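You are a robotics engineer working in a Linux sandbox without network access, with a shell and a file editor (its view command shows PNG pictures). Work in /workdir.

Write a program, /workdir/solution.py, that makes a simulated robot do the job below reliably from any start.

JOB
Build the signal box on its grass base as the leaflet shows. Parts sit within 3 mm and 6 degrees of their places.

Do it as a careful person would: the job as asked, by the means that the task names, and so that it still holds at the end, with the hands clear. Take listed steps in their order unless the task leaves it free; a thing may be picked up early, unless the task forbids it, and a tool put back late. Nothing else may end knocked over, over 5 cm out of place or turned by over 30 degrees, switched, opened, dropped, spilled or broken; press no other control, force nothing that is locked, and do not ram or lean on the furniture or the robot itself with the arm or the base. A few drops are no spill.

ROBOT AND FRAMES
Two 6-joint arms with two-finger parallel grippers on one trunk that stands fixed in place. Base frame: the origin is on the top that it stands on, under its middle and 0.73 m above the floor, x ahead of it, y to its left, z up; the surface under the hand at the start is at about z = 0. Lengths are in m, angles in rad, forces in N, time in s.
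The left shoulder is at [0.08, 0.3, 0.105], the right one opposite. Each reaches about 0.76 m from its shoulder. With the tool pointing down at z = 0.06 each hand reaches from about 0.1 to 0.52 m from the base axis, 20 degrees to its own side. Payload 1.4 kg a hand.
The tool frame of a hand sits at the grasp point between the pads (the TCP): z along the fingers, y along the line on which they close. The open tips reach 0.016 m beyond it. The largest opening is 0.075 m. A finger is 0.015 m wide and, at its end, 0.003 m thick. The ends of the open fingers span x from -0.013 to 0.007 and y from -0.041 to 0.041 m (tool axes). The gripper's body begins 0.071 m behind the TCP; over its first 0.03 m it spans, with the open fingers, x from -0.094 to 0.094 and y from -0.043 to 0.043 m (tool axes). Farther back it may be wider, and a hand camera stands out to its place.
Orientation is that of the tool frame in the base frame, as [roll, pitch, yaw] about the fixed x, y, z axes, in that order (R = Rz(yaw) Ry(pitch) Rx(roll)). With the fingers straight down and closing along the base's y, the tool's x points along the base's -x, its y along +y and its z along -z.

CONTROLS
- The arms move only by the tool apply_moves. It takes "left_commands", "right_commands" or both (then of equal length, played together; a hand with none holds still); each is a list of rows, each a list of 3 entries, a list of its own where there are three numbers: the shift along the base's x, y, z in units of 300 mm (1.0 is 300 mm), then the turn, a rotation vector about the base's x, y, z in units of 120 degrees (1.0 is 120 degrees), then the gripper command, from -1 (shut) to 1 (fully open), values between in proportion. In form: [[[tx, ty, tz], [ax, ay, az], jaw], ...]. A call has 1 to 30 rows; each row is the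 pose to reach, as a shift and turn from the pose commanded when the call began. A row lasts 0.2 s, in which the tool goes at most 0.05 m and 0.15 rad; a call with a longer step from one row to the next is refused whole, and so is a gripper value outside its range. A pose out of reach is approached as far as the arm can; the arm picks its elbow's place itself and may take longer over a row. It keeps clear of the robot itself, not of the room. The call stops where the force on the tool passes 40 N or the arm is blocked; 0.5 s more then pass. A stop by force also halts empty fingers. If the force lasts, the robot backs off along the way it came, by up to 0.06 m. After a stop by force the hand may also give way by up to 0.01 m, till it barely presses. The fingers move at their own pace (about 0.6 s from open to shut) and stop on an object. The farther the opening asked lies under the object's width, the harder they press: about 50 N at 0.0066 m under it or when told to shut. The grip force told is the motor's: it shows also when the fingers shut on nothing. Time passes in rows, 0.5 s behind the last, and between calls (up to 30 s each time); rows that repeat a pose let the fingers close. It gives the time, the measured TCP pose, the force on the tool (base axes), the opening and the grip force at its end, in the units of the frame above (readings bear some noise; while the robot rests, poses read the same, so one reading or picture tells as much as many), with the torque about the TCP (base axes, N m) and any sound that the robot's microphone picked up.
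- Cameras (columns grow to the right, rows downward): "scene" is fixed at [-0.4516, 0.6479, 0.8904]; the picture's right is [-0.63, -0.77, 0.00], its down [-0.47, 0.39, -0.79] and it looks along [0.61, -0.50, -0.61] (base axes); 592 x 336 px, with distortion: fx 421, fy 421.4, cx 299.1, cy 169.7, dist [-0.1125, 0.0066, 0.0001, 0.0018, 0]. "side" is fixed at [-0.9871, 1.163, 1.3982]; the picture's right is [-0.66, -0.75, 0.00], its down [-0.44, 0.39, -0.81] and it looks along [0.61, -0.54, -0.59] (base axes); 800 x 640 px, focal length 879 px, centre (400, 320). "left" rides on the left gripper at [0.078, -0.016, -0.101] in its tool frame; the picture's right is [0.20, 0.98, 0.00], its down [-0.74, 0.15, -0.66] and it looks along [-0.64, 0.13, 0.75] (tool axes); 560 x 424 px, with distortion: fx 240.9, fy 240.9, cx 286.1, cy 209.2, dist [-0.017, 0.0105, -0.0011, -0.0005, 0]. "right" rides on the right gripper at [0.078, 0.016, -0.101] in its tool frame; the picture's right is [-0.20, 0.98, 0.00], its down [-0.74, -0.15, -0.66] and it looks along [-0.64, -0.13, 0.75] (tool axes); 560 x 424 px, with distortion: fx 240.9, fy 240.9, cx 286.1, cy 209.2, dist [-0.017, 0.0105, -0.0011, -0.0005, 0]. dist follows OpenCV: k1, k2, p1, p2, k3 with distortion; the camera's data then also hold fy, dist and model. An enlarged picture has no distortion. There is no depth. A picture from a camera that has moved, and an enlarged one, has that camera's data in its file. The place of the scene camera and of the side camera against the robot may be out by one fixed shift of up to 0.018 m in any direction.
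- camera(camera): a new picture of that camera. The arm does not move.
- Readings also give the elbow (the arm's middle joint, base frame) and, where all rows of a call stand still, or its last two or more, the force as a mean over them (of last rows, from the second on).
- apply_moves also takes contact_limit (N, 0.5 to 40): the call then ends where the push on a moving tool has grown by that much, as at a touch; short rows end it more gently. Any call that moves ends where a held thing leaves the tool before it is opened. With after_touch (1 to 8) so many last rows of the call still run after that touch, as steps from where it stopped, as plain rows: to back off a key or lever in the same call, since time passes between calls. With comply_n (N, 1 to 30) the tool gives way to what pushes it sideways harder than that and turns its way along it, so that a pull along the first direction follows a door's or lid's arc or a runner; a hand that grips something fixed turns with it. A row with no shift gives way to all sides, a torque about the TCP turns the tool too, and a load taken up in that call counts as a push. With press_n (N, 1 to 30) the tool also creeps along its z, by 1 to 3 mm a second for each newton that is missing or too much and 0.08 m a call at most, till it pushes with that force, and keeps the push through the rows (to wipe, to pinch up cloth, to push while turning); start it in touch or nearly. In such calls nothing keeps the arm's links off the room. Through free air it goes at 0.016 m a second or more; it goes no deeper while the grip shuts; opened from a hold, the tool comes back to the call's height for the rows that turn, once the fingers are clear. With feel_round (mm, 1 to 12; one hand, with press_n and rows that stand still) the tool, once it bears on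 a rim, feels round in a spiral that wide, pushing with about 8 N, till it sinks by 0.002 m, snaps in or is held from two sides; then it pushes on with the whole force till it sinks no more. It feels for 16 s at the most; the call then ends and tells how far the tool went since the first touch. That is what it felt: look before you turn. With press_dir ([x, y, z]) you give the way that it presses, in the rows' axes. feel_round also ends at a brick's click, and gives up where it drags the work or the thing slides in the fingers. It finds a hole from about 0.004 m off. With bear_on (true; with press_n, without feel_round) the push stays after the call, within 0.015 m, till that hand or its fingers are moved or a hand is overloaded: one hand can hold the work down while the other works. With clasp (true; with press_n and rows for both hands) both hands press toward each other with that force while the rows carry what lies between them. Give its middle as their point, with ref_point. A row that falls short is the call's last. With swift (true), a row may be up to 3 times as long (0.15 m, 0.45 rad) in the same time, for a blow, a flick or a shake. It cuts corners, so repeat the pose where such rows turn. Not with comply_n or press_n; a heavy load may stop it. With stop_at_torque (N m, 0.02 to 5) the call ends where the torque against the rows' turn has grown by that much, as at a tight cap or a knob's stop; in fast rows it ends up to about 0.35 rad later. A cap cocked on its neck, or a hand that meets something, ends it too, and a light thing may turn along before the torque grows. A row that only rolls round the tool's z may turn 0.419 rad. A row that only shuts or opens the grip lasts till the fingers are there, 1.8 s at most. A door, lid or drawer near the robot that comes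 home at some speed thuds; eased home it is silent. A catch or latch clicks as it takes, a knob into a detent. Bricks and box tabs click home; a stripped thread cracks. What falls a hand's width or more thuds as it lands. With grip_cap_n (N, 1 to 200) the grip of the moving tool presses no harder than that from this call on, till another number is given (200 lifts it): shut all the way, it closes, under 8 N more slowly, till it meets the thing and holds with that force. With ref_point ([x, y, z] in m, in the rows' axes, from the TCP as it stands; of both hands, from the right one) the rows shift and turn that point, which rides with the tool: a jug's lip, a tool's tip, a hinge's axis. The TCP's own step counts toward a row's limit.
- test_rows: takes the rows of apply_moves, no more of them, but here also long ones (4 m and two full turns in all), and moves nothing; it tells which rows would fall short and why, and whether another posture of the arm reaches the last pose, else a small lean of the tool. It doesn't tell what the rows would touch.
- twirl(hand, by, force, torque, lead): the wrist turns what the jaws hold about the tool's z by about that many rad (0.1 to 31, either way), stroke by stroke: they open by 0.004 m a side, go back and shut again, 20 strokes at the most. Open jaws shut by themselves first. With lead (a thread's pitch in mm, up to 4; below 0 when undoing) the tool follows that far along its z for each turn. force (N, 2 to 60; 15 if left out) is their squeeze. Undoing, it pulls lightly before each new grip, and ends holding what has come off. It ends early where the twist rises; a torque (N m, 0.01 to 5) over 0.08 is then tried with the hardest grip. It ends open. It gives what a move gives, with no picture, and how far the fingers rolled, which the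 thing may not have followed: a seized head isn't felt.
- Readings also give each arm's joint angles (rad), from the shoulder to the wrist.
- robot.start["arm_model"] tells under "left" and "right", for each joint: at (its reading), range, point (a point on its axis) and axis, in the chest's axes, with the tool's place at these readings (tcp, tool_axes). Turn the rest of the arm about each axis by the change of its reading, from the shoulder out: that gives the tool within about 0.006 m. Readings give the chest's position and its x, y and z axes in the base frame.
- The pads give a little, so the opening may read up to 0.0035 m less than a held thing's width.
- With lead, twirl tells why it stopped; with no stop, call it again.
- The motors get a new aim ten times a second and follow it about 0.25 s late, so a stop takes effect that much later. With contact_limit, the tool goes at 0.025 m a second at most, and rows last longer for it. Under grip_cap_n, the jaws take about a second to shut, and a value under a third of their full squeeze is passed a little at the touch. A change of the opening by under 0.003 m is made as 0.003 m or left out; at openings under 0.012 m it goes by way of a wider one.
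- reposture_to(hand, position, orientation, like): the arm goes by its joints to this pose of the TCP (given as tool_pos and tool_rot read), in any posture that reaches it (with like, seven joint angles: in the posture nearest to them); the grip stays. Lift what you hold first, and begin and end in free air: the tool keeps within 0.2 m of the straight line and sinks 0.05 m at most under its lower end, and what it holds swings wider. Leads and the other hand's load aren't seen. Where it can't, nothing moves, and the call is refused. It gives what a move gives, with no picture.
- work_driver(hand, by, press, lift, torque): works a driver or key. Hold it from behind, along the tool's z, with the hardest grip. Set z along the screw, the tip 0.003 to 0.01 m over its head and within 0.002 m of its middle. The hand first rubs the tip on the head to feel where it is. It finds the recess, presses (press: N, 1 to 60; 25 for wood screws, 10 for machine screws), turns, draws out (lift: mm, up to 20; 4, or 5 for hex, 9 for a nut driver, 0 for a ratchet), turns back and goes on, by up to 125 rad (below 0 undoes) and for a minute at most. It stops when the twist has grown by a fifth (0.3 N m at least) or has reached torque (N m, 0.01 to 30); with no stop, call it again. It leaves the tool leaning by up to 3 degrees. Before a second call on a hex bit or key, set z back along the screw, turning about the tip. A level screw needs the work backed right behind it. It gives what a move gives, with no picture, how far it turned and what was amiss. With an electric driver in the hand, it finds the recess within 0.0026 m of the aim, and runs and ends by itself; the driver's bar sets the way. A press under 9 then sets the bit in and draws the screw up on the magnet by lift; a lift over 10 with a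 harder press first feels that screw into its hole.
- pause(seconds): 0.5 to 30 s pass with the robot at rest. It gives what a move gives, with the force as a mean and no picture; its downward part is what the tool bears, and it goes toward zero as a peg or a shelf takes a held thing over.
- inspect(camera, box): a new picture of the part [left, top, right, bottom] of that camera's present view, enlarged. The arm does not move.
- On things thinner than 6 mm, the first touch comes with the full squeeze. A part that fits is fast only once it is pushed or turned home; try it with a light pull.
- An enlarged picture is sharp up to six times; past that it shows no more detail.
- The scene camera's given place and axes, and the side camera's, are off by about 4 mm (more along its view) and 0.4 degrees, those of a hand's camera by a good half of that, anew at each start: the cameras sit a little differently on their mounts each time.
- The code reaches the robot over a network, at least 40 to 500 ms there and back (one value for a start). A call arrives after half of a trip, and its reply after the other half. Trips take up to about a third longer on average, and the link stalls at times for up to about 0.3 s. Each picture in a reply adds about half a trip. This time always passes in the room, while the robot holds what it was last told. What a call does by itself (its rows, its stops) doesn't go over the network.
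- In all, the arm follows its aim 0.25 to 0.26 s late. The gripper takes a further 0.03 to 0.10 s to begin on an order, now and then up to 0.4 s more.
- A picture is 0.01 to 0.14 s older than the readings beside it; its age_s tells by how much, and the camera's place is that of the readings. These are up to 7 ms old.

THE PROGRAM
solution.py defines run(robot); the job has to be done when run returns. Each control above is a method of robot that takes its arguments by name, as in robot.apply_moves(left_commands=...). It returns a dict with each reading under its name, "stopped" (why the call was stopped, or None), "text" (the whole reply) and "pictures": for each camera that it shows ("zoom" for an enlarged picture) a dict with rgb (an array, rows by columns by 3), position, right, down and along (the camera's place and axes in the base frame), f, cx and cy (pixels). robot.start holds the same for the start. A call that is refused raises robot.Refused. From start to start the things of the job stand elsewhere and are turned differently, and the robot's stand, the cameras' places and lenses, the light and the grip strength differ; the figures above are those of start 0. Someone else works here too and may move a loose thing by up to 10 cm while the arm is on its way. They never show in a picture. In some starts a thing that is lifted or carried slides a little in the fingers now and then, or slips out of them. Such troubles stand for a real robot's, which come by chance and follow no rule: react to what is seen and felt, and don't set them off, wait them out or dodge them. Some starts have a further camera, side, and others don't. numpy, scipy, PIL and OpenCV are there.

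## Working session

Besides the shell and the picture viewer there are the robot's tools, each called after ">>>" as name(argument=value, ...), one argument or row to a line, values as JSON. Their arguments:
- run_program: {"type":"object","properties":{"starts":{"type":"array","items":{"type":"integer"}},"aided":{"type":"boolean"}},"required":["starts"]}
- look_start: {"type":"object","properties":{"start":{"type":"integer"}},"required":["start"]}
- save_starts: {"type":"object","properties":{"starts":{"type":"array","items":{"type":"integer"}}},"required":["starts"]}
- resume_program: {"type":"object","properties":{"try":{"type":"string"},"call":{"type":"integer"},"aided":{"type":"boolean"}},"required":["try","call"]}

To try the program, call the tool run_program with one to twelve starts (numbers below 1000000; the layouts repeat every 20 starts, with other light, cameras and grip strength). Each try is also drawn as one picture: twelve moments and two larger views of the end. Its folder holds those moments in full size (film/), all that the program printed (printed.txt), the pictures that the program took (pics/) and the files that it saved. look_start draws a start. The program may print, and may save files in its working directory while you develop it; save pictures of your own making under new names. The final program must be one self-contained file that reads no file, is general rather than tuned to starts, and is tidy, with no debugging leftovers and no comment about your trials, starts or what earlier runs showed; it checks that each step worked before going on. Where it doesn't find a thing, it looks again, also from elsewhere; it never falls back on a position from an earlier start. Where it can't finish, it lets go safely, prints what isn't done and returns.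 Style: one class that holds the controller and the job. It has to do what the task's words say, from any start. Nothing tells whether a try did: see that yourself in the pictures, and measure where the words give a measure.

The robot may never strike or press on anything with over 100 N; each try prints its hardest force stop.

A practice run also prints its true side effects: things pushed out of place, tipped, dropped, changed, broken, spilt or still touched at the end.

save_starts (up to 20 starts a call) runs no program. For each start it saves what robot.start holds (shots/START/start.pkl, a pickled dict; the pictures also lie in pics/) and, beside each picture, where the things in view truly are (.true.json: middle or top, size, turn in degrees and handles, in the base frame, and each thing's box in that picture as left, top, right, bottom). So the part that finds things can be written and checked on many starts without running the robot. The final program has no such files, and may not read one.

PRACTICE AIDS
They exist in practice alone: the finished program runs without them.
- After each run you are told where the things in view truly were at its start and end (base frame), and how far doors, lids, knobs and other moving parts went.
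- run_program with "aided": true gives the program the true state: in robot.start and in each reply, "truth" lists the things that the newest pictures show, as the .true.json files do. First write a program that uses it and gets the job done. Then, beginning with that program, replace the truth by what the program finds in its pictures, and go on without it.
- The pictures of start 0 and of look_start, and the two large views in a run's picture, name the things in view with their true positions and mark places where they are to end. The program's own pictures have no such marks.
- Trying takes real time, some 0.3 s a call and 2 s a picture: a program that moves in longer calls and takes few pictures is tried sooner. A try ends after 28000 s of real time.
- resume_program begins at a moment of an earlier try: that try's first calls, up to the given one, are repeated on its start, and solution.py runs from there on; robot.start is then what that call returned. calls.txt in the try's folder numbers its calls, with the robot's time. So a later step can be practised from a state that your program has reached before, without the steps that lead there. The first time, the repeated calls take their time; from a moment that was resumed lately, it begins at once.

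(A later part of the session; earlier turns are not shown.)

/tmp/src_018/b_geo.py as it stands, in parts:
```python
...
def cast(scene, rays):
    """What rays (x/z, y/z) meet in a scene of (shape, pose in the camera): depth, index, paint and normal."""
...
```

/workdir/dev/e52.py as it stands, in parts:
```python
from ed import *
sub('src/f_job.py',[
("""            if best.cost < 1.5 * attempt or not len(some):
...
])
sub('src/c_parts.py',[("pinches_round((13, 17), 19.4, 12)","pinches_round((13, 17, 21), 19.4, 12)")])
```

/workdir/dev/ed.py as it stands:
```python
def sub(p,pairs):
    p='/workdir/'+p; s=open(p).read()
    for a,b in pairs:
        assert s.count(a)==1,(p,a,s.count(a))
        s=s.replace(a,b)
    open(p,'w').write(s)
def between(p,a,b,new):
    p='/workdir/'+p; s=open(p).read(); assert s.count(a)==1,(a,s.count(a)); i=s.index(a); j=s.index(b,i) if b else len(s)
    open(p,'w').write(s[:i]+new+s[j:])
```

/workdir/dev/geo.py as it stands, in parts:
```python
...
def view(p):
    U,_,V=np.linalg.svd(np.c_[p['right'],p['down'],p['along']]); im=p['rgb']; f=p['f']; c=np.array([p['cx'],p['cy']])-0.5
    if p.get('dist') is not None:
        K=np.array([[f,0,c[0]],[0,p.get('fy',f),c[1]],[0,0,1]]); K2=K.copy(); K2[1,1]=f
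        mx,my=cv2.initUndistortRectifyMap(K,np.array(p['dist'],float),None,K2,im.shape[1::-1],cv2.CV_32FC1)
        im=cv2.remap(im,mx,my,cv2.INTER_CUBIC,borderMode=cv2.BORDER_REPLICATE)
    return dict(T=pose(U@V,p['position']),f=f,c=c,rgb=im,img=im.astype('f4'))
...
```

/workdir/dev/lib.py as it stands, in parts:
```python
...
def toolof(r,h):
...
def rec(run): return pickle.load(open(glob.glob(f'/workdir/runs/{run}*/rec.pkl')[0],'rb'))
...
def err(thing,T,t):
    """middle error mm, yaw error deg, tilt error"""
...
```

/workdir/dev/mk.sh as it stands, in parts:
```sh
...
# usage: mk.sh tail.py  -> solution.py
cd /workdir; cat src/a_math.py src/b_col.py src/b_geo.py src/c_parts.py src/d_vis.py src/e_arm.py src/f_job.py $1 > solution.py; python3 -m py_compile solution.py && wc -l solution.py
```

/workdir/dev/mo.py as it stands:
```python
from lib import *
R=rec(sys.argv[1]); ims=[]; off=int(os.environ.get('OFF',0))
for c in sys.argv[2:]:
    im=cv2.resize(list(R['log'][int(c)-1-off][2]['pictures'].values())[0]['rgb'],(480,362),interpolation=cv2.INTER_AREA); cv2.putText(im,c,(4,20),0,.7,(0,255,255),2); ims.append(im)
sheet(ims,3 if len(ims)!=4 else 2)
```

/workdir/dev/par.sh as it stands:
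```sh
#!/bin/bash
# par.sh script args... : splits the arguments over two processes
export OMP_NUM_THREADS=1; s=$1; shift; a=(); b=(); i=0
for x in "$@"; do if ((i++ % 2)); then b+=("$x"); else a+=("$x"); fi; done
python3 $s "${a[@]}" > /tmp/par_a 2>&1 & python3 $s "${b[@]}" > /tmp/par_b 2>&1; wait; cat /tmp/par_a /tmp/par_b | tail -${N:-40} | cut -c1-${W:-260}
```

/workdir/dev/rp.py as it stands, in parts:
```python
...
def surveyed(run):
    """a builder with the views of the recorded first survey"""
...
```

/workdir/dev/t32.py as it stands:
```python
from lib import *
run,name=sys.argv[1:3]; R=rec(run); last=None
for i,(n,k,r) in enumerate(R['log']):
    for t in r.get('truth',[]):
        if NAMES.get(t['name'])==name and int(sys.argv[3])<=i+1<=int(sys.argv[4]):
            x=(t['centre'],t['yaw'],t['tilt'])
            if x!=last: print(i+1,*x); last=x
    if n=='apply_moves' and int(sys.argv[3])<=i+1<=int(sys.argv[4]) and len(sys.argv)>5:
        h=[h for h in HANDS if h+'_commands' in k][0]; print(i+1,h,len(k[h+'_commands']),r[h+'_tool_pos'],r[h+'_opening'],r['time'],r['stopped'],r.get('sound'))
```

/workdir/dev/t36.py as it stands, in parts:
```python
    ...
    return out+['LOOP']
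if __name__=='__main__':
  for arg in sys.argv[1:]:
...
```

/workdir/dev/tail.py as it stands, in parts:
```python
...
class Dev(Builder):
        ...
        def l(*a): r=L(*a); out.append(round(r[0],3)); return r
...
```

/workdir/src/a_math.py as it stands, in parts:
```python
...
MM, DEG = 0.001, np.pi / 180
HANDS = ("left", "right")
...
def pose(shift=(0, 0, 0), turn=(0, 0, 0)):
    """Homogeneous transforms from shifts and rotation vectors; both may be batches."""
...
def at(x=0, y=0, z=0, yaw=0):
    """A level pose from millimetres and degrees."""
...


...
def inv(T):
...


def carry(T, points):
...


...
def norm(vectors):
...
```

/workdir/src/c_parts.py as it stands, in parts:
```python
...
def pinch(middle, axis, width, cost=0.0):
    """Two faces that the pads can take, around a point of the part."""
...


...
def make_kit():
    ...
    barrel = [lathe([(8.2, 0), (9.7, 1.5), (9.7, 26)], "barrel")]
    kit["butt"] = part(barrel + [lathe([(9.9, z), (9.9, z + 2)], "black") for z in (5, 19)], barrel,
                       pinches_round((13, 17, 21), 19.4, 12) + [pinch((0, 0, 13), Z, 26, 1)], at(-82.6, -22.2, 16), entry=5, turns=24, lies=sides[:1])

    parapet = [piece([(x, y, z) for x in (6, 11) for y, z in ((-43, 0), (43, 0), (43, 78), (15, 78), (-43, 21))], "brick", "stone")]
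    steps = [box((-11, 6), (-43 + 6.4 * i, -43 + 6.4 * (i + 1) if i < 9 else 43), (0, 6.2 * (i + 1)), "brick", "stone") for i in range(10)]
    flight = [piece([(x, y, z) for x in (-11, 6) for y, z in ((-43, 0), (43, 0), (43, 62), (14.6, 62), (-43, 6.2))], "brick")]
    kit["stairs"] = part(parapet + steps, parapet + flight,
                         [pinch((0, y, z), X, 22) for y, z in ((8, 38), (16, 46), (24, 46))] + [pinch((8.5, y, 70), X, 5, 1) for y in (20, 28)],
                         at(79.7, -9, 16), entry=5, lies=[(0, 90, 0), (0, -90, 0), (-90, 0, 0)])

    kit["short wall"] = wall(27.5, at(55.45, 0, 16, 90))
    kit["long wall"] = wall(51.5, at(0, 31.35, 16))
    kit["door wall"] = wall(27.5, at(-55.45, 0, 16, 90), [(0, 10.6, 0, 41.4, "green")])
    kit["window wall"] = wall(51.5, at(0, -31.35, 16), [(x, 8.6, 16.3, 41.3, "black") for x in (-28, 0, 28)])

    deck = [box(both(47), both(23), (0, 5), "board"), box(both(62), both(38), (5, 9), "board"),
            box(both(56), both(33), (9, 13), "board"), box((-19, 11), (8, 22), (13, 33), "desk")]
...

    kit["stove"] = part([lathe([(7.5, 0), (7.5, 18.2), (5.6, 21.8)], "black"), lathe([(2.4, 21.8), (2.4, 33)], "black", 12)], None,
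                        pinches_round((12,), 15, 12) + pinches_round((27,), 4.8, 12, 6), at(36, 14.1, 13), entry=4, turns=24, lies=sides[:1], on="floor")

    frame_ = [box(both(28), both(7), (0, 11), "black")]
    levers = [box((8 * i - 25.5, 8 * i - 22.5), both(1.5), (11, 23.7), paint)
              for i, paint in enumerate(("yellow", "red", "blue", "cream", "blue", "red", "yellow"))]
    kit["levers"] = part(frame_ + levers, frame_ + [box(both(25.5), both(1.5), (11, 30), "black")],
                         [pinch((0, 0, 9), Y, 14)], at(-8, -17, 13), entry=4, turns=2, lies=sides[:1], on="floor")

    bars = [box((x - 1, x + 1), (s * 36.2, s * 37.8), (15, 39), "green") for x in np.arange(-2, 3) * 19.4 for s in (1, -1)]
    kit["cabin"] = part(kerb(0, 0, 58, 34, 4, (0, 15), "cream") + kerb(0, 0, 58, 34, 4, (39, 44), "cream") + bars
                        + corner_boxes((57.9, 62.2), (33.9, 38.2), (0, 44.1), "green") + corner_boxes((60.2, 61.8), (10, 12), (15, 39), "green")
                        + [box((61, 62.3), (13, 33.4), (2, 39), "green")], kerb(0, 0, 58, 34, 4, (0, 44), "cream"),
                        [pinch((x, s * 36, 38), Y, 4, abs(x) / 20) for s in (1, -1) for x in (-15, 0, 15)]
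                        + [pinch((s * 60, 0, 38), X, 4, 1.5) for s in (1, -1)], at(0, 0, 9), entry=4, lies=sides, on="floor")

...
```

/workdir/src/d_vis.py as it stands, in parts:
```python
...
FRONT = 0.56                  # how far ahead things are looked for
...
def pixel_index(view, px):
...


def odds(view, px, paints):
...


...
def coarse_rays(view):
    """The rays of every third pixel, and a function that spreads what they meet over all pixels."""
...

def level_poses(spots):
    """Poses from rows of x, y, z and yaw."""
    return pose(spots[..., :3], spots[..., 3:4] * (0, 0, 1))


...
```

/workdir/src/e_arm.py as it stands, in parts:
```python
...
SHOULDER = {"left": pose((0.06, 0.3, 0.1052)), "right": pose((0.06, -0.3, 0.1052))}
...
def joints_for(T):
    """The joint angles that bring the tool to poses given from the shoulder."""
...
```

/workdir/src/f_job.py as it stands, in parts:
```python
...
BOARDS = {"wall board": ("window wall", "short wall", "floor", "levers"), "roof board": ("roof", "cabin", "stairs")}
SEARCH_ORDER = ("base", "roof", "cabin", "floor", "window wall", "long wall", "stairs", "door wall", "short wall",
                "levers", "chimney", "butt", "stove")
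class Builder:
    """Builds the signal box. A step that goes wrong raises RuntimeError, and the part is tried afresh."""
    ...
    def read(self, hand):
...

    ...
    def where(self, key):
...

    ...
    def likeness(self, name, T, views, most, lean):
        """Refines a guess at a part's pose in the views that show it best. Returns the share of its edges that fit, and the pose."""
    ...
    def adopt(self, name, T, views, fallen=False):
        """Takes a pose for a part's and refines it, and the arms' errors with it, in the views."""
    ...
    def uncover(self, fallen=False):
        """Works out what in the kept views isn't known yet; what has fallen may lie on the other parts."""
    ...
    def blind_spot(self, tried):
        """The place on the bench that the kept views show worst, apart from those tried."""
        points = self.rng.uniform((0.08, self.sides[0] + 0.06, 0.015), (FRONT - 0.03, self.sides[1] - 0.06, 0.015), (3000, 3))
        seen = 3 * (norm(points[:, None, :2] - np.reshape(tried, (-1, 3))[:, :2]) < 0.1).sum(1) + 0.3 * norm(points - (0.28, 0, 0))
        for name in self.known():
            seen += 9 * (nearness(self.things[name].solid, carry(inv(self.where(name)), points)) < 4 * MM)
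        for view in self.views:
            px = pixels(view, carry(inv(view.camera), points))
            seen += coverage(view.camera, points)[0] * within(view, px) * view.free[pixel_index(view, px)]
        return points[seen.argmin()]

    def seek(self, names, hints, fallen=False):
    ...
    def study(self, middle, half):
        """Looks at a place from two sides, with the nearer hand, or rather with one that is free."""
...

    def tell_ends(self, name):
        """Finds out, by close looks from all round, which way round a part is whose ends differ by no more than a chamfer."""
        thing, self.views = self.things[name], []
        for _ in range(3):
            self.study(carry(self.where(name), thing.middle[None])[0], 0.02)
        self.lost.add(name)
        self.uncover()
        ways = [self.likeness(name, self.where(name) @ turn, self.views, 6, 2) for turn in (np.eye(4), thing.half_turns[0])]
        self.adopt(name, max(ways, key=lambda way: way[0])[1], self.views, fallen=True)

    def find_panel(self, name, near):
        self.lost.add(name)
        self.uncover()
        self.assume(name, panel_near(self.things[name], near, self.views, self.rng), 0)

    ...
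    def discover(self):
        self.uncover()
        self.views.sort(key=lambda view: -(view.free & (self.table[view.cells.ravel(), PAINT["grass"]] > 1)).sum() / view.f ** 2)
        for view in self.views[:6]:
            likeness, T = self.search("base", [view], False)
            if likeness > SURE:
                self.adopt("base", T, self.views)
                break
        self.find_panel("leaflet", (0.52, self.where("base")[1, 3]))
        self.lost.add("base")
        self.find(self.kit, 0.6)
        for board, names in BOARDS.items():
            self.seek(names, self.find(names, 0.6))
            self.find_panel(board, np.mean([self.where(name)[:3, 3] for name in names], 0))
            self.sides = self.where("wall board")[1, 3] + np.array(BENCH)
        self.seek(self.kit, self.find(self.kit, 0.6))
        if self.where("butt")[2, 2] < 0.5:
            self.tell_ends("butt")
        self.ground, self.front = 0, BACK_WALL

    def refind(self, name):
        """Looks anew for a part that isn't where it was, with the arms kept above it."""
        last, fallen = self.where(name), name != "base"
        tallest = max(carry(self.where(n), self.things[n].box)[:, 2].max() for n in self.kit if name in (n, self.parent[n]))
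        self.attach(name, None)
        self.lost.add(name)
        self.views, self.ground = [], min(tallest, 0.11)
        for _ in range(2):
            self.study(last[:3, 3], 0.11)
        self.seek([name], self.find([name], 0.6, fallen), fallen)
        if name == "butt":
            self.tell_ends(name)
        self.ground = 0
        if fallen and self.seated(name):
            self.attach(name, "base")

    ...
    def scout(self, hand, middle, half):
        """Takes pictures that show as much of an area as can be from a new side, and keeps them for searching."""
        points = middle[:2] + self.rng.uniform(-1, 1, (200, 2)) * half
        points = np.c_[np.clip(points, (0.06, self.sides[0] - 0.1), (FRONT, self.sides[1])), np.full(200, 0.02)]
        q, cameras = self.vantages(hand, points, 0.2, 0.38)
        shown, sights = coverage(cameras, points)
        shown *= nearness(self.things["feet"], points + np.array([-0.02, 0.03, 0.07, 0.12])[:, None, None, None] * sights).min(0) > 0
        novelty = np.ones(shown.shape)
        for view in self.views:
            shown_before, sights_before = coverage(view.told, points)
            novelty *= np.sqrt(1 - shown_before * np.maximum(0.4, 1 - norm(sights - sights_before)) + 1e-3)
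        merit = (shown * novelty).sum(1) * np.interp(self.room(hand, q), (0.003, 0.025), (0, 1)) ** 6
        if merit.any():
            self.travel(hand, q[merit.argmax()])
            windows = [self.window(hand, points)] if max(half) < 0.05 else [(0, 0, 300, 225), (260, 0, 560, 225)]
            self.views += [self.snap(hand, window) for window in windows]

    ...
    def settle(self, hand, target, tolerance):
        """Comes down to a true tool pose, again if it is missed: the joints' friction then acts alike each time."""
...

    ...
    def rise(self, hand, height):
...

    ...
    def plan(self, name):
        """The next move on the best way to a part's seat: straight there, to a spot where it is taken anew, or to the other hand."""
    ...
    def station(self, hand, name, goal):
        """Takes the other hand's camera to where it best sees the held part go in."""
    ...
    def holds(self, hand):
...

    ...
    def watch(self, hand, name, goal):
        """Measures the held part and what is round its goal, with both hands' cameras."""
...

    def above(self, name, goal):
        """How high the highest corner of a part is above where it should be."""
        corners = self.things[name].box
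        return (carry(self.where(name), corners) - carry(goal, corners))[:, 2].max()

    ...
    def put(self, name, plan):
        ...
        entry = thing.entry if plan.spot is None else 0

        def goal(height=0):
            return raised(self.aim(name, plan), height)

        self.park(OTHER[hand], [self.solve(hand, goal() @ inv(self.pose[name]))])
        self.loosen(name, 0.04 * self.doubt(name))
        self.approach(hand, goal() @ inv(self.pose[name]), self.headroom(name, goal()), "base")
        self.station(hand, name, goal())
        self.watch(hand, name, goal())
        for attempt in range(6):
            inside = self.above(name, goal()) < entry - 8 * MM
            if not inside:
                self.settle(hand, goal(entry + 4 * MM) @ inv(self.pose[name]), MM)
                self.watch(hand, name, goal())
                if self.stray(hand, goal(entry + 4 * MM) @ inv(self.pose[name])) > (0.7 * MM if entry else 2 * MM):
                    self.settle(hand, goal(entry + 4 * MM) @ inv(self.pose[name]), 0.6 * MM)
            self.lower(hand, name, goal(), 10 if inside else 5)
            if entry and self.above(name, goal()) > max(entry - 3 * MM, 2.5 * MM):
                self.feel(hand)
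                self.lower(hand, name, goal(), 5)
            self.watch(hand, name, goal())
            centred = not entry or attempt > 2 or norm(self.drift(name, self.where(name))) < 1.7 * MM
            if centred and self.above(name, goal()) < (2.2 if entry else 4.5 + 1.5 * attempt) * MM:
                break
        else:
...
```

View /workdir/pics/a.png

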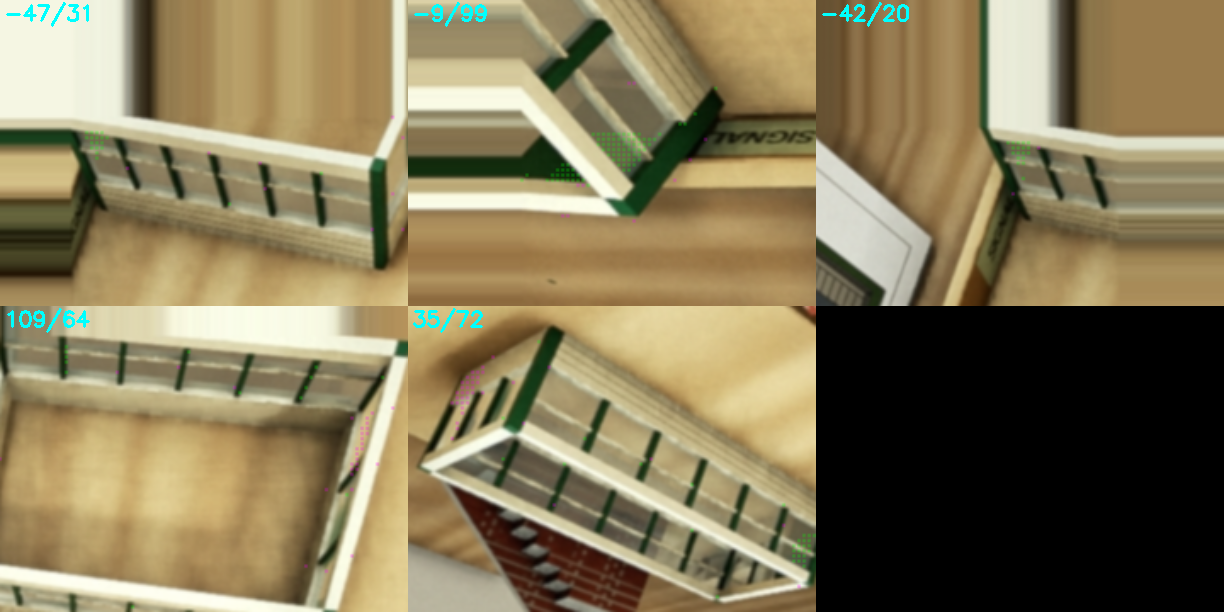

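```bash
cd /workdir/dev; cat > e53.py <<'E'
from ed import *
between('src/f_job.py','    def tell_ends(self, name):','    def find_panel(','''    def tell_ends(self, name):
        """Finds out, by close looks from all round, which way round a part is whose ends are nearly alike."""
        thing, self.views = self.things[name], []
        for _ in range(3):
            self.study(carry(self.where(name), thing.middle[None])[0], max(thing.half[0], 0.02))
        self.lost.add(name)
        self.uncover()
        turn = thing.half_turns[ALIKE_ENDS[name]]
        (first, A), (second, B) = (self.likeness(name, self.where(name) @ way, self.views, 6, 2) for way in (np.eye(4), turn))
        votes = np.concatenate([paintwork(view, thing, A, A @ turn) for view in self.views] + [np.zeros(50)])
        self.adopt(name, A if first + 0.1 * votes.mean() > second else B, self.views, fallen=True)

''')
sub('src/f_job.py',[
("""        if self.where("butt")[2, 2] < 0.5:
            self.tell_ends("butt")
""","""        for name in ALIKE_ENDS:
            if name != "butt" or self.where(name)[2, 2] < 0.5:
                self.tell_ends(name)
"""),
("""        if name == "butt":
            self.tell_ends(name)
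""","""        if name in ALIKE_ENDS:
            self.tell_ends(name)
"""),
("""SEARCH_ORDER = (""","""ALIKE_ENDS = {"butt": 0, "cabin": 2}    # parts that look nearly the same after a half turn, and its axis
SEARCH_ORDER = ("""),
("""        points = self.rng.uniform((0.08, self.sides[0] + 0.06, 0.015), (FRONT - 0.03, self.sides[1] - 0.06, 0.015), (3000, 3))
        seen = 3 * (norm(points[:, None, :2] - np.reshape(tried, (-1, 3))[:, :2]) < 0.1).sum(1) + 0.3 * norm(points - (0.28, 0, 0))
""","""        points = self.rng.uniform((0.08, self.sides[0] + 0.06, 0.015), (FRONT - 0.03, self.sides[1] - 0.06, 0.015), (1500, 3))
        seen = 1.0 * (norm(points[:, None, :2] - np.reshape(tried, (-1, 3))[:, :2]) < 0.1).sum(1)
"""),
("""        return points[seen.argmin()]
""","""        return points[np.argmax((norm(points[:, None] - points) < 0.07) @ np.exp(-1.5 * seen))]
"""),
('''"""The place on the bench that the kept views show worst, apart from those tried."""''','''"""The middle of the area of the bench that the kept views show worst, apart from those tried."""'''),
])
sub('src/d_vis.py',[('''def level_poses(spots):''','''def paintwork(view, thing, A, B):
    """Where a thing's outside would look different at two poses, how much more each pixel speaks for the first."""
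    rays = coarse_rays(view)[0]
    (depth_a, _, a, _), (depth_b, _, b, _), (outside, *_) = (cast([(shape, inv(view.camera) @ T)] + view.around, rays)
                                                             for shape, T in ((thing, A), (thing, B), (thing.solid, A)))
    px = rays * view.f + view.centre
    telling = (a != b) & (np.minimum(depth_a, depth_b) < outside + 1.5 * MM) & ~view.arms[pixel_index(view, px)]
    return (odds(view, px, a) - odds(view, px, b))[telling]


def level_poses(spots):''')])
E
python3 e53.py; cat > t57.py <<'E'
from rp import *
for run in sys.argv[1:]:
    b,tr=surveyed(run); b.seek=lambda *a: None; b.tell_ends=lambda *a: None
    b.discover(); out=[]
    for name in ('cabin','roof','floor','base'):
        b.lost.add(name); b.uncover(); T=b.where(name); H=b.kit[name].half_turns[2]
        if abs(err(b.kit[name],T,tr[name])[3])>90: T=T@H
        v=np.concatenate([paintwork(view,b.kit[name],T,T@H) for view in b.views]+[np.zeros(50)])
        out.append('%s %.2f %.1f/%d'%(name,b.likeness(name,T,b.views,6,.5)[0]-b.likeness(name,T@H,b.views,6,.5)[0],v.mean(),len(v)-50)); b.lost.discard(name)
    b.lost.add('butt'); b.uncover(); tried=[]
    for i in range(4): tried.append(b.blind_spot(tried))
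    print(run,*out,np.array(tried)[:,:2].round(2).tolist(),tr.get('butt',{}).get('centre'),flush=True)
E
./par.sh t57.py 035_start51 035_start130 035_start124 034_start120 034_start127 034_start132 034_start139 034_start136
```

```text
035_start51 cabin 0.01 2.2/367 roof 0.04 1.1/21 floor 0.64 3.1/4979 base 0.17 3.6/4981 [[0.15, -0.38], [0.44, 0.37], [0.12, -0.22], [0.16, 0.29]] [0.108, -0.15, 0.013]
035_start124 cabin 0.01 0.5/110 roof 0.08 0.9/25 floor 0.64 3.2/5242 base 0.13 3.5/2944 [[0.19, -0.49], [0.35, -0.49], [0.14, -0.35], [0.46, 0.28]] [0.181, -0.417, 0.021]
034_start127 cabin 0.03 0.6/85 roof 0.04 0.0/0 floor 0.51 3.1/4895 base 0.21 3.7/3374 [[0.48, -0.55], [0.15, -0.49], [0.32, -0.59], [0.14, -0.59]] [0.106, -0.468, 0.013]
034_start139 cabin 0.02 2.2/585 roof 0.06 1.0/22 floor 0.63 3.0/4508 base 0.13 3.5/3252 [[0.14, -0.32], [0.46, 0.41], [0.16, 0.3], [0.51, 0.27]] [0.126, -0.087, 0.013]
035_start130 cabin 0.02 2.1/510 roof 0.02 0.0/0 floor 0.65 3.2/5375 base 0.16 3.6/2659 [[0.17, -0.48], [0.44, -0.48], [0.13, -0.28], [0.44, 0.31]] [0.166, -0.242, 0.013]
034_start120 cabin 0.03 1.8/478 roof 0.06 0.9/26 floor 0.55 3.1/4790 base 0.17 3.8/3963 [[0.15, -0.44], [0.15, 0.3], [0.46, 0.29], [0.13, -0.2]] [0.271, -0.443, 0.021]
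034_start132 cabin 0.04 2.0/474 roof 0.05 0.0/0 floor 0.54 3.0/5612 base 0.17 3.5/3061 [[0.17, -0.48], [0.42, -0.48], [0.27, -0.49], [0.45, 0.27]] [0.168, -0.468, 0.01]
034_start136 cabin 0.04 2.2/452 roof 0.08 1.8/87 floor 0.63 3.2/4173 base 0.19 3.5/3893 [[0.16, -0.48], [0.14, -0.32], [0.35, -0.5], [0.17, 0.33]] [0.128, -0.466, 0.013]
```

```bash
cd /workdir; sed -i 's/ALIKE_ENDS = {"butt": 0, "cabin": 2} /ALIKE_ENDS = {"butt": 0, "cabin": 2, "roof": 2} /; s/if max(half) < 0.05 else/if max(half) < 0.07 else/' src/f_job.py; awk '/fit stairs/{exit} /plan butt/{p=1} p' runs/035_start130/log.txt | cut -c1-140 | head -90
```

```text
56 > plan butt
282 plan butt right cost 0.5 seat [0. -1. 24.] dir [0. 0. -1.] w 0.0194 4.0s
282 > pick butt
287 settle 1 1.2
289 reach z 32.4 [1.2 -0.4 -0.1] F [0. 0. 0.5] op 28.3
290 reach z 27.4 [-0.3 -0.4 -0.5] F [0.1 -0.5 0.6] op 28.3
292 > plan butt
292 plan butt right cost 0.8 seat [1. -1. 23.] dir [-0. -0. -1.] w 0.0194 0.0s
292 > put butt
298 rel Pbo Pbo [-0.4 -0.7 68.8] [-0.6 0.5 -0.1] err [-0.8 -0.2 0.8] tilt 1
300 settle 2 0.4
302 rel Pbo bo [0. -0.2 3.3] [-6.8 -0.1 0.1] err [-0.8 0.3 0.2] tilt 7
306 settle 4 4.8
307 reach z 43.1 [4.4 4.1 10.4] F [-1.4 -1.6 -0.1] op 18.2 stopped in row 6 (right hand): the force
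308 FEEL [-2.53 1.03 -1.68] None time: 315.9 left_tool_pos: [0.2111, 0.1804, 0.1528] left_tool_rot: [-3.004, 0.813, 1.9] left_ft_force: [-0.
309 reach z 43.1 [4. 5.5 9.4] F [2.2 0.6 5.2] op 18.2 stopped in row 5 (right hand): the force
311 rel bo bo [-6.9 4.1 6.2] [2.8 3.4 0.] err [-1. -0.6 0.2] tilt 4
314 settle 3 1.7
316 rel bo bo [-3.2 0.5 8.2] [0.1 0.7 -0.2] err [0.4 -0.6 0.2] tilt 5
320 settle 4 1.8
321 reach z 43.3 [2.8 1.9 9.8] F [0.9 -0.8 3.9] op 18.2 stopped in row 5 (right hand): the force
322 FEEL [-2.04 -1.1 -0.99] None time: 400.5 left_tool_pos: [0.2111, 0.1805, 0.1527] left_tool_rot: [-3.004, 0.813, 1.9] left_ft_force: [-1.
323 reach z 43.3 [2. 0.3 9.3] F [1.6 0.5 5.5] op 18.2 stopped in row 4 (right hand): the force
325 rel bo bo [-3. 4.5 6.1] [2. 1.2 0.6] err [-0.9 0.4 1.1] tilt 3
329 settle 4 1.5
331 rel bo bo [-1.8 1.1 9.6] [-0.2 0.4 -0.5] err [-1. 0.5 0.6] tilt 5
335 settle 4 6.4
336 reach z 43.3 [-2.5 -5. 9.8] F [0.4 -0.5 3.3] op 18.2 stopped in row 4 (right hand): the force
337 FEEL [-0.89 1.79 -0.53] None time: 449.5 left_tool_pos: [0.211, 0.1805, 0.1527] left_tool_rot: [-3.004, 0.813, 1.9] left_ft_force: [-0.7
338 reach z 43.3 [-2. -3.8 9.7] F [-0.5 -2.3 -0.1] op 18.2 stopped in row 5 (right hand): the force
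340 obs r zoom base butt(MISS)
340 rel bo bo [6.8 4.5 6.2] [2.3 -1.9 -0.4] err [-0.8 -0.8 0.2] tilt 3
344 settle 4 0.9
346 rel bo bo [-2.8 -0.4 9.9] [0.1 0.6 -0.1] err [-0.9 -0.6 -0.1] tilt 5
350 settle 4 2.4
351 reach z 43.8 [0.9 -0.7 15.9] F [0.2 -1.5 1.5] op 18.2 stopped in row 7 (right hand): the force
352 FEEL [3.12 2.43 -6.91] stopped in row 2 (right hand): it sank and bears again, or is held from two sides; the commanded pose is now the 
353 reach z 43.6 [4.9 2.3 9.8] F [-1.6 -1.8 -0.3] op 18.2 stopped in row 6 (right hand): the force
355 rel Pbo bo [-5.4 0.1 6.8] [-0.8 1.3 -0.2] err [-0.2 -1.4 0.7] tilt 5
359 settle 4 4.9
361 obs r zoom base butt(MISS)
361 rel bo bo [4.1 2.2 7.6] [0.6 -1. -0.1] err [-0. -1.3 0.6] tilt 3
364 settle 3 0.8
365 reach z 43.1 [2.6 2.2 9.9] F [-1.1 -1.2 -0.6] op 18.2 stopped in row 5 (right hand): the force
366 FEEL [3.57 -4.59 -1.03] None time: 531.3 left_tool_pos: [0.211, 0.1805, 0.1527] left_tool_rot: [-3.004, 0.813, 1.9] left_ft_force: [-0.3
367 reach z 43.1 [5.5 -2.1 10.] F [-0.5 0.6 4.5] op 18.2 stopped in row 5 (right hand): the force
369 rel bo bo [-2.7 4.4 6.4] [-1.7 -0.3 2.4] err [-0.6 0.5 0.4] tilt 5
373 settle 4 2.5
375 rel bo bo [-0.8 2.7 7.3] [0.4 -0.1 -0.2] err [-0.1 -0.6 0.3] tilt 3
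379 settle 4 4.4
380 reach z 43.2 [-1.9 -4.5 9.9] F [1.4 2.6 4.9] op 18.2 stopped in row 6 (right hand): the force
381 FEEL [1.14 -1.3 -0.59] None time: 579.9 left_tool_pos: [0.211, 0.1805, 0.1527] left_tool_rot: [-3.004, 0.813, 1.9] left_ft_force: [0.4, 
382 reach z 43.2 [-0.7 -5.9 9.6] F [1.1 1.3 4.9] op 18.2 stopped in row 6 (right hand): the force
384 obs r zoom base butt(MISS)
384 rel bo bo [4.8 3.2 6.1] [0.3 -0.3 1.] err [0.2 0. 1.1] tilt 3
384 !! the butt doesn't go in
384 > recover
385 > plan butt
385 plan butt right cost 0.1 seat [0. -6. 30.] dir [-0. 0.15 -0.99] w 0.0194 0.0s
385 > put butt
392 rel Pbo Pbo [3.4 -1.8 69.7] [-4.1 -0.7 -1.1] err [0.3 0.5 -0.3] tilt 4
394 settle 2 0.6
396 rel bo bo [-0.5 -0.9 8.8] [-0.1 0. 0.1] err [-0.1 0.9 -0.2] tilt 0
397 settle 1 0.3
398 reach z 43.5 [0.7 -0.2 3.2] F [-0.4 -0.8 5.9] op 18.2 stopped in row 10 (right hand): the forc
400 obs r zoom base butt(MISS)
400 rel bo bo [-0.3 0.7 -0.] [0.3 0.1 0.] err [-0.8 0.7 -0.] tilt 1
404 rel Pbo Pbo [-0.4 0.9 0.5] [0.5 -0.4 -0.2] err [-0.6 1.4 0.5] tilt 0
```

```bash
cd /workdir/dev; cat > t52.py <<'E'
from lib import *
R=rec(sys.argv[1]); off=int(os.environ.get('OFF',0))
for c in sys.argv[2:]:
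    n,k,r=R['log'][int(c)-1-off]
    hs=[h for h in HANDS if h+'_commands' in k]
    print(c,n,{a:b for a,b in k.items() if 'commands' not in a},*['%s %d %s %s -> %s op %.1f q %s'%(h,len(k[h+'_commands']),np.array(k[h+'_commands'][-1][0])*300,np.array(k[h+'_commands'][-1][1])*120,r.get(h+'_tool_pos'),r[h+'_opening']*1000,joints_for(inv(SHOULDER[h])@toolof(r,h))) for h in hs if n=='apply_moves'],[l[40:200] for l in r['text'].split('\n') if 'reach' in l or 'stopped' in l or 'short' in l],r.get('sound',''))
E
python3 t52.py 035_start130 299 300 303 304 305 306 307 332 333 334 335 393 394 2>&1 | cut -c1-320
```

```text
299 apply_moves {} right 25 [  0.28   0.66 -59.88] [-0.79 -0.28  0.06] -> [0.3473, 0.0222, 0.0522] op 18.5 q [ 0.74  0.67  0.97  1.5  -0.    1.42] [] 
300 apply_moves {} right 11 [ 0.69  1.28 -0.67] [ 0.1  -0.48  0.23] -> [0.3477, 0.0236, 0.0523] op 18.2 q [ 0.75  0.68  0.97  1.5  -0.01  1.42] [] 
303 apply_moves {} right 14 [-2.71  2.3   4.34] [-4.33 -5.28 -0.16] -> [0.3466, 0.027, 0.0542] op 18.2 q [ 0.8   0.66  0.97  1.49 -0.12  1.47] [] 
304 apply_moves {} right 12 [-1.7  -1.01  2.41] [-0.49  0.17 -0.26] -> [0.3437, 0.023, 0.057] op 18.2 q [ 0.8   0.66  0.96  1.53 -0.14  1.48] [] 
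305 apply_moves {} right 12 [ 1.21  3.01 -0.39] [ 0.97 -0.12  0.08] -> [0.3447, 0.0246, 0.055] op 18.2 q [ 0.8   0.66  0.97  1.51 -0.14  1.48] [] 
306 apply_moves {} right 12 [0.21 1.41 1.6 ] [0.64 0.29 0.19] -> [0.3472, 0.0298, 0.0569] op 18.2 q [ 0.8   0.66  0.96  1.49 -0.13  1.48] [] 
307 apply_moves {'contact_limit': 5} right 12 [ -2.26  -3.63 -12.31] [-0.78  0.62  0.24] -> [0.3494, 0.0303, 0.055] op 18.2 q [ 0.8   0.65  0.98  1.47 -0.13  1.48] [" on the tool changed by as much as was asked; the commanded pose now lies on the row's line, as far along as the tool got"] 
332 apply_moves {} right 11 [-1.83 -0.26 -1.08] [-0.49  0.04  0.54] -> [0.3409, 0.0305, 0.0563] op 18.2 q [ 0.82  0.66  0.97  1.5  -0.13  1.45] [] 
333 apply_moves {} right 12 [-1.71 -1.44  0.42] [-0.31  0.55 -0.05] -> [0.3387, 0.0275, 0.0605] op 18.2 q [ 0.81  0.66  0.94  1.53 -0.12  1.46] [] 
334 apply_moves {} right 10 [ 0.58  1.66 -3.78] [ 0.27 -0.54  0.2 ] -> [0.338, 0.0255, 0.0539] op 18.2 q [ 0.82  0.65  0.98  1.5  -0.14  1.45] [] 
335 apply_moves {} right 13 [1.35 3.73 2.81] [ 0.94  0.32 -0.31] -> [0.3362, 0.0248, 0.0556] op 18.2 q [ 0.82  0.67  0.95  1.54 -0.13  1.45] [] 
393 apply_moves {} right 25 [  0.33   4.65 -61.63] [ 0.12 -4.17  1.08] -> [0.3339, 0.0326, 0.0543] op 18.2 q [ 0.86  0.62  1.03  1.36 -0.16  0.95] [] 
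394 apply_moves {} right 13 [ 1.46 -2.69  2.6 ] [-0.43 -0.55 -0.17] -> [0.3349, 0.03, 0.0574] op 18.2 q [ 0.86  0.62  1.03  1.37 -0.17  0.95] [] 
```

```bash
cd /workdir/dev; python3 mo.py 035_start130 301 310 315 316 395 396 2>&1 | tail -3; python3 - <<'E'
from lib import *
R=rec('035_start130')
for c in list(range(299,317))+[393,394]:
    n,k,r=R['log'][c-1]
    if n=='apply_moves': print(c,r['time'],r['right_joint angles'],r['right_ft_force'],r['right_torque'])
for c in (301,302,310,311,315,316):
    p=list(R['log'][c-1][2]['pictures'].values())[0]; print(c,R['log'][c-1][1]['camera'],p['position'],[(t['centre'],t['yaw']) for t in R['log'][c-1][2]['truth'] if 'base' in t['name']])
E
```

```text
299 268.0 [0.742, 0.674, 0.0, 1.213, 1.255, 1.571, 1.417] [-0.8, 0.3, 1.0] [-0.05, 0.0, 0.02]
300 271.0 [0.747, 0.675, 0.0, 1.208, 1.255, 1.58, 1.419] [-0.2, -0.6, 0.9] [-0.02, 0.02, 0.04]
303 277.6 [0.798, 0.661, 0.0, 1.21, 1.251, 1.695, 1.466] [2.5, 1.3, 3.0] [0.05, 0.13, 0.08]
304 280.8 [0.803, 0.66, 0.0, 1.199, 1.285, 1.709, 1.477] [1.6, 0.2, 0.6] [-0.01, 0.01, 0.0]
305 284.0 [0.803, 0.66, 0.0, 1.206, 1.269, 1.71, 1.48] [0.5, 0.4, 0.9] [0.02, 0.0, 0.06]
306 287.2 [0.803, 0.66, 0.0, 1.201, 1.253, 1.698, 1.48] [2.1, 1.5, 0.9] [-0.04, 0.02, 0.03]
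307 294.2 [0.799, 0.654, 0.0, 1.218, 1.229, 1.696, 1.482] [-1.4, -1.6, -0.1] [0.01, -0.02, 0.0]
308 315.9 [0.824, 0.616, 0.0, 1.283, 1.166, 1.74, 1.471] [2.2, -2.3, 1.9] [0.01, 0.07, 0.06]
309 318.1 [0.819, 0.625, 0.0, 1.265, 1.176, 1.74, 1.473] [2.2, 0.6, 5.2] [-0.11, -0.03, 0.0]
312 359.6 [0.812, 0.658, 0.0, 1.196, 1.257, 1.705, 1.466] [0.7, -0.3, 1.1] [-0.02, 0.02, -0.05]
313 362.6 [0.81, 0.668, 0.0, 1.189, 1.262, 1.696, 1.463] [0.4, 0.5, 2.5] [-0.08, 0.04, 0.0]
314 365.9 [0.808, 0.665, 0.0, 1.194, 1.262, 1.696, 1.463] [0.4, -0.3, 2.2] [-0.02, 0.1, -0.01]
393 608.4 [0.86, 0.621, 0.0, 1.272, 1.121, 1.726, 0.948] [0.8, 1.7, 1.3] [0.02, 0.02, -0.01]
394 611.8 [0.859, 0.614, 0.0, 1.267, 1.133, 1.738, 0.948] [1.1, 1.3, 0.7] [-0.04, 0.03, -0.01]
301 left [0.17 0.3  0.17] [([0.282, -0.028, 0.035], -161.0)]
302 right [0.3  0.09 0.15] [([0.282, -0.028, 0.035], -161.0)]
310 left [0.17 0.3  0.17] [([0.282, -0.026, 0.035], -160.0)]
311 right [0.28 0.1  0.14] [([0.282, -0.026, 0.035], -159.0)]
315 left [0.17 0.3  0.17] [([0.281, -0.026, 0.035], -159.0)]
316 right [0.28 0.1  0.15] [([0.281, -0.026, 0.035], -159.0)]
```

View /workdir/pics/a.png

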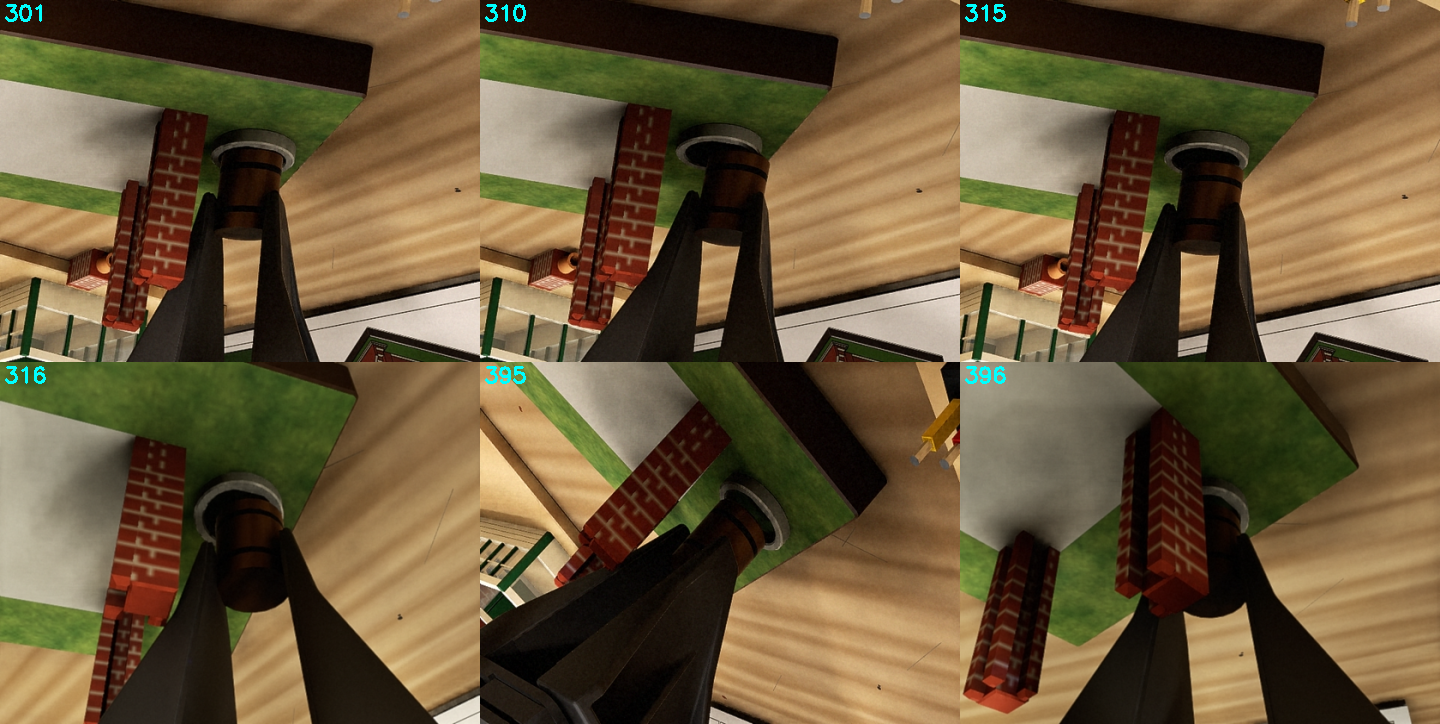

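```bash
cd /workdir/dev; cat > e54.py <<'E'
from ed import *
sub('src/f_job.py',[
("""                self.settle(hand, goal(entry + 4 * MM) @ inv(self.pose[name]), MM)
                self.watch(hand, name, goal())
""","""                self.settle(hand, goal(entry + 4 * MM) @ inv(self.pose[name]), MM)
                self.watch(hand, name, goal())
                if self.slid(name, plan):
                    return self.rise(hand, 0.04)
"""),
("""        self.station(hand, name, goal())
        self.watch(hand, name, goal())
""","""        self.station(hand, name, goal())
        self.watch(hand, name, goal())
        if self.slid(name, plan):
            return
"""),
("""    def above(self, name, goal):""","""    def slid(self, name, plan):
        \"\"\"Whether the held part sits so differently in the fingers that the room found for them no longer holds.\"\"\"
        knuckle = np.array([0, 0, -0.05, 1])
        return norm((inv(self.pose[name]) - plan.grasp) @ knuckle) > 6 * MM

    def above(self, name, goal):"""),
])
E
python3 e54.py; N=20 W=600 ./par.sh t36.py 0 3 9 14
```

```text
0 butt:r9Sr6. stai:XX stai:XX stai:r42H. stai:l43H. shor:r44H. long:XX door:r43H. door:r44H. wind:l44H. wind:r43H. floo:XX stov:l12Sr9. leve:XX cabi:XX cabi:XX cabi:l42H. roof:XX chim:l8. 50s
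9 butt:r9Sr6. stai:XX stai:XX stai:r6Sr0. stai:r42H. shor:r44H. long:l44H. door:r43H. door:l44H. wind:l46H. wind:l44H. floo:XX stov:r13Sr9. leve:XX cabi:XX cabi:XX cabi:l43H. roof:XX chim:l7. 54s
3 butt:l9Sl6. stai:XX stai:XX stai:l6Sr1. stai:r42H. shor:l45H. long:XX door:r43H. door:r44H. wind:l44H. wind:r45H. floo:XX stov:r9. leve:XX cabi:XX cabi:XX cabi:l42H. roof:XX chim:l7. 36s
14 butt:r10Sl6. stai:XX stai:XX stai:r42H. stai:r42H. shor:r44H. long:l46H. door:r43H. door:r43H. wind:l45H. wind:l43H. floo:XX stov:l9. leve:XX cabi:XX cabi:XX cabi:l42H. roof:XX chim:r7. 43s
```

```bash
cd /workdir/dev; cat > e55.py <<'E'
from ed import *
sub('src/c_parts.py',[
("""+ [pinch((8.5, y, 70), X, 5, 1) for y in (20, 28)],""","""+ [pinch((8.5, y, 70), X, 5, 1) for y in (20, 28)]
                         + [pinch((-6, 28, 31), Z, 62, 3)],"""),
("""[pinch((0, 0, 9), Y, 14)], at(-8""","""[pinch((0, 0, 9), Y, 14), pinch((0, 0, 7), X, 56, 4)], at(-8"""),
])
E
python3 e55.py; N=20 W=600 ./par.sh t36.py 0:stai,long,lev 3:stai,long,lev 9:stai,long,lev 14:stai,long,lev 2:stai,long,lev 7:stai,long,lev 10:long,wind,short,door 11:long,wind,short,door 16:long,wind,short,door 19:long,wind,short,door
```

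```text
0 stai:XX stai:XX stai:r42H. stai:r43H. long:l44H. leve:r49H. 13s
9 stai:XX stai:XX stai:r6Sl1. stai:r42H. long:l44H. leve:r48H. 12s
2 stai:XX stai:XX stai:r42H. stai:r42H. long:l46H. leve:l48H. 16s
10 shor:r44H. long:XX door:r43H. door:l43H. wind:l45H. wind:l47H. 9s
16 shor:l46H. long:r45H. door:r43H. door:XX wind:r44H. wind:l44H. 9s
3 stai:XX stai:XX stai:l6Sr1. stai:r42H. long:XX leve:l48H. 14s
14 stai:XX stai:XX stai:r43H. stai:r42H. long:l45H. leve:r48H. 14s
7 stai:XX stai:XX stai:r4. stai:l42H. long:r46H. leve:XX 10s
11 shor:r44H. long:l45XX door:l43H. door:XX wind:XX wind:r44H. 8s
19 shor:XX long:l45H. door:XX door:r43H. wind:l46H. wind:r44H. 8s
```

```bash
cd /workdir/dev; cat > e56.py <<'E'
from ed import *
sub('src/c_parts.py',[
("""+ [pinch((-6, 28, 31), Z, 62, 3)],""","""+ [pinch((8.5, -18, 39), X, 5, 4), pinch((-6, 28, 31), Z, 62, 3)],"""),
])
E
python3 e56.py; cat > t59.py <<'E'
import t36
from t36 import *
C=Builder.choices; M=Builder.meeting
def choices(s,*a):
    r=C(s,*a); print('   choices',a[1],len(r),sum(x.cost<np.inf for x in r),end=''); return r
def meeting(s,*a):
    r=M(s,*a); print(' M',r is not None,end=''); return r
Builder.choices=choices; Builder.meeting=meeting
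ch=chain
def chain(b,name):
    print('\n',name,b.where(name)[:3,3],end=''); r=ch(b,name); print(' ',*r,end=''); return r
src=open('t36.py').read(); exec(src[src.index("if __name__"):])
E
N=60 W=300 ./par.sh t59.py 11:long,wind,short,door 19:short,long,door 0:stai 9:stai
```

```text
 short wall [ 0.19 -0.    0.  ]   choices left 10 6   choices right 80 0   choices right 6 3   choices left 80 8 M True   choices left 80 4 M True  r44 H .
 long wall [0.25 0.1  0.  ]   choices left 8 8   choices right 80 31   choices right 3 3   choices left 80 56 M False M False M True   choices right 80 27 M False M False  l45 XX
 door wall [0.18 0.04 0.  ]   choices left 8 2   choices right 80 13   choices right 10 4   choices left 80 5 M True   choices right 80 13 M True  l43 H .
 door wall [ 0.36 -0.3   0.01]   choices left 0 0   choices right 80 14   choices right 80 5   choices left 80 5  XX
 window wall [ 0.17 -0.03  0.  ]   choices left 8 1   choices right 80 23   choices right 4 0   choices left 80 76 M False  XX
 window wall [0.2  0.05 0.  ]   choices left 6 6   choices right 80 24   choices right 4 4   choices left 80 78 M False M True   choices left 80 75 M False M True  r44 H .11 shor:r44H. long:l45XX door:l43H. door:XX wind:XX wind:r44H. 8s

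 stairs [ 0.15 -0.01  0.01]   choices left 25 25   choices right 80 20   choices right 26 26   choices left 80 53 M True   choices left 80 47 M True  r50 H .
 stairs [ 0.4  -0.17  0.01]   choices left 0 0   choices right 80 18   choices right 0 0   choices left 80 41  XX
 stairs [ 0.36 -0.13  0.04]   choices left 29 14   choices right 80 22   choices right 59 51   choices left 80 47 M True   choices left 80 45 M True  r42 H .
 stairs [ 0.15 -0.22  0.08]   choices left 26 17   choices right 80 28   choices right 80 15   choices left 80 41 M True   choices left 80 47 M True  r43 H .0 stai:r50H. stai:XX stai:r42H. stai:r43H. 10s

 short wall [0.19 0.23 0.  ]   choices left 8 7   choices right 80 0   choices right 0 0   choices left 80 12  XX
 long wall [0.19 0.12 0.  ]   choices left 4 4   choices right 80 42   choices right 3 3   choices left 80 52 M True   choices right 80 47 M False M True  l45 H .
 door wall [0.18 0.15 0.  ]   choices left 10 8   choices right 80 19   choices right 2 1   choices left 80 11  XX
 door wall [ 0.21 -0.    0.  ]   choices left 6 5   choices right 80 17   choices right 8 5   choices left 80 14 M False M False M True   choices left 80 12 M False M True  r43 H .19 shor:XX long:l45H. door:XX door:r43H. 5s

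 stairs [ 0.17 -0.04  0.01]   choices left 36 8   choices right 80 38   choices right 66 27   choices left 80 39 M False M False M False M False M False M False M False M False M False M False M False M False M False M True   choices left 80 46 M True  r52 H .
 stairs [0.2  0.13 0.01]   choices left 0 0   choices right 80 43   choices right 0 0   choices left 80 35  XX
 stairs [0.17 0.07 0.04]  r6 S l1 .
 stairs [ 0.24 -0.3   0.09]   choices left 0 0   choices right 80 39   choices right 80 58   choices left 80 38 M False M False M True   choices left 80 33 M False M False M False M False M True  r42 H .9 stai:r52H. stai:XX stai:r6Sl1. stai:r42H. 9s
```

```bash
cd /workdir/dev; python3 t32.py 035_start124 stairs 150 180 1 | cut -c1-120 | head -14; python3 t32.py 035_start124 "window wall" 322 342 1 | cut -c1-120 | head -9; grep -n "slipped" ../runs/035_start130/log.txt ../runs/035_start51/log.txt ../runs/018_start51/log.txt | cut -c1-120
```

```text
150 [0.375, -0.43, 0.047] -100.0 0
150 right 30 [0.3742, -0.4327, 0.1274] 0.0625 662.5 None None
151 right 3 [0.3768, -0.4337, 0.1257] 0.0625 664.3 None None
154 right 3 [0.3772, -0.4338, 0.1249] 0.0366 668.8 None None
155 right 20 [0.3821, -0.4307, 0.0812] 0.0366 674.0 None None
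156 right 11 [0.3805, -0.4328, 0.077] 0.0366 677.4 None None
158 right 8 [0.3802, -0.4329, 0.0611] 0.0366 681.5 None None
159 right 4 [0.3807, -0.4327, 0.0552] 0.0366 683.5 None None
160 [0.375, -0.431, 0.047] -100.0 1
160 right 3 [0.3813, -0.4321, 0.0545] 0.0215 685.6 None None
161 [0.376, -0.431, 0.083] -100.0 0
161 right 11 [0.3822, -0.4321, 0.0913] 0.0215 689.0 None None
162 [0.367, -0.434, 0.047] -100.0 0
162 right 30 [0.3522, -0.4344, 0.1413] 0.0 692.3 stopped in row 8 (right hand): the held thing left the tool; the comman
322 [0.389, 0.287, 0.035] -90.0 0
323 left 8 [0.3898, 0.2745, 0.063] 0.0192 1193.1 None None
324 left 4 [0.3909, 0.2732, 0.0581] 0.0192 1196.9 None None
325 left 3 [0.391, 0.2731, 0.058] 0.0041 1198.9 None None
326 [0.392, 0.286, 0.072] -90.0 1
326 left 11 [0.3927, 0.273, 0.0954] 0.0041 1208.0 None None
327 [0.389, 0.281, 0.035] -90.0 0
327 left 30 [0.3809, 0.2611, 0.1343] 0.0 1216.3 stopped in row 9 (left hand): the held thing left the tool; the commande
328 left 3 [0.3812, 0.2612, 0.1341] 0.01 1222.2 None None
../runs/035_start130/log.txt:215:622 !! the floor has slipped out of the fingers
../runs/035_start51/log.txt:265:475 !! the chimney has slipped out of the fingers
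../runs/018_start51/log.txt:30:66 !! the butt has slipped out of the fingers
../runs/018_start51/log.txt:286:466 !! the chimney has slipped out of the fingers
```

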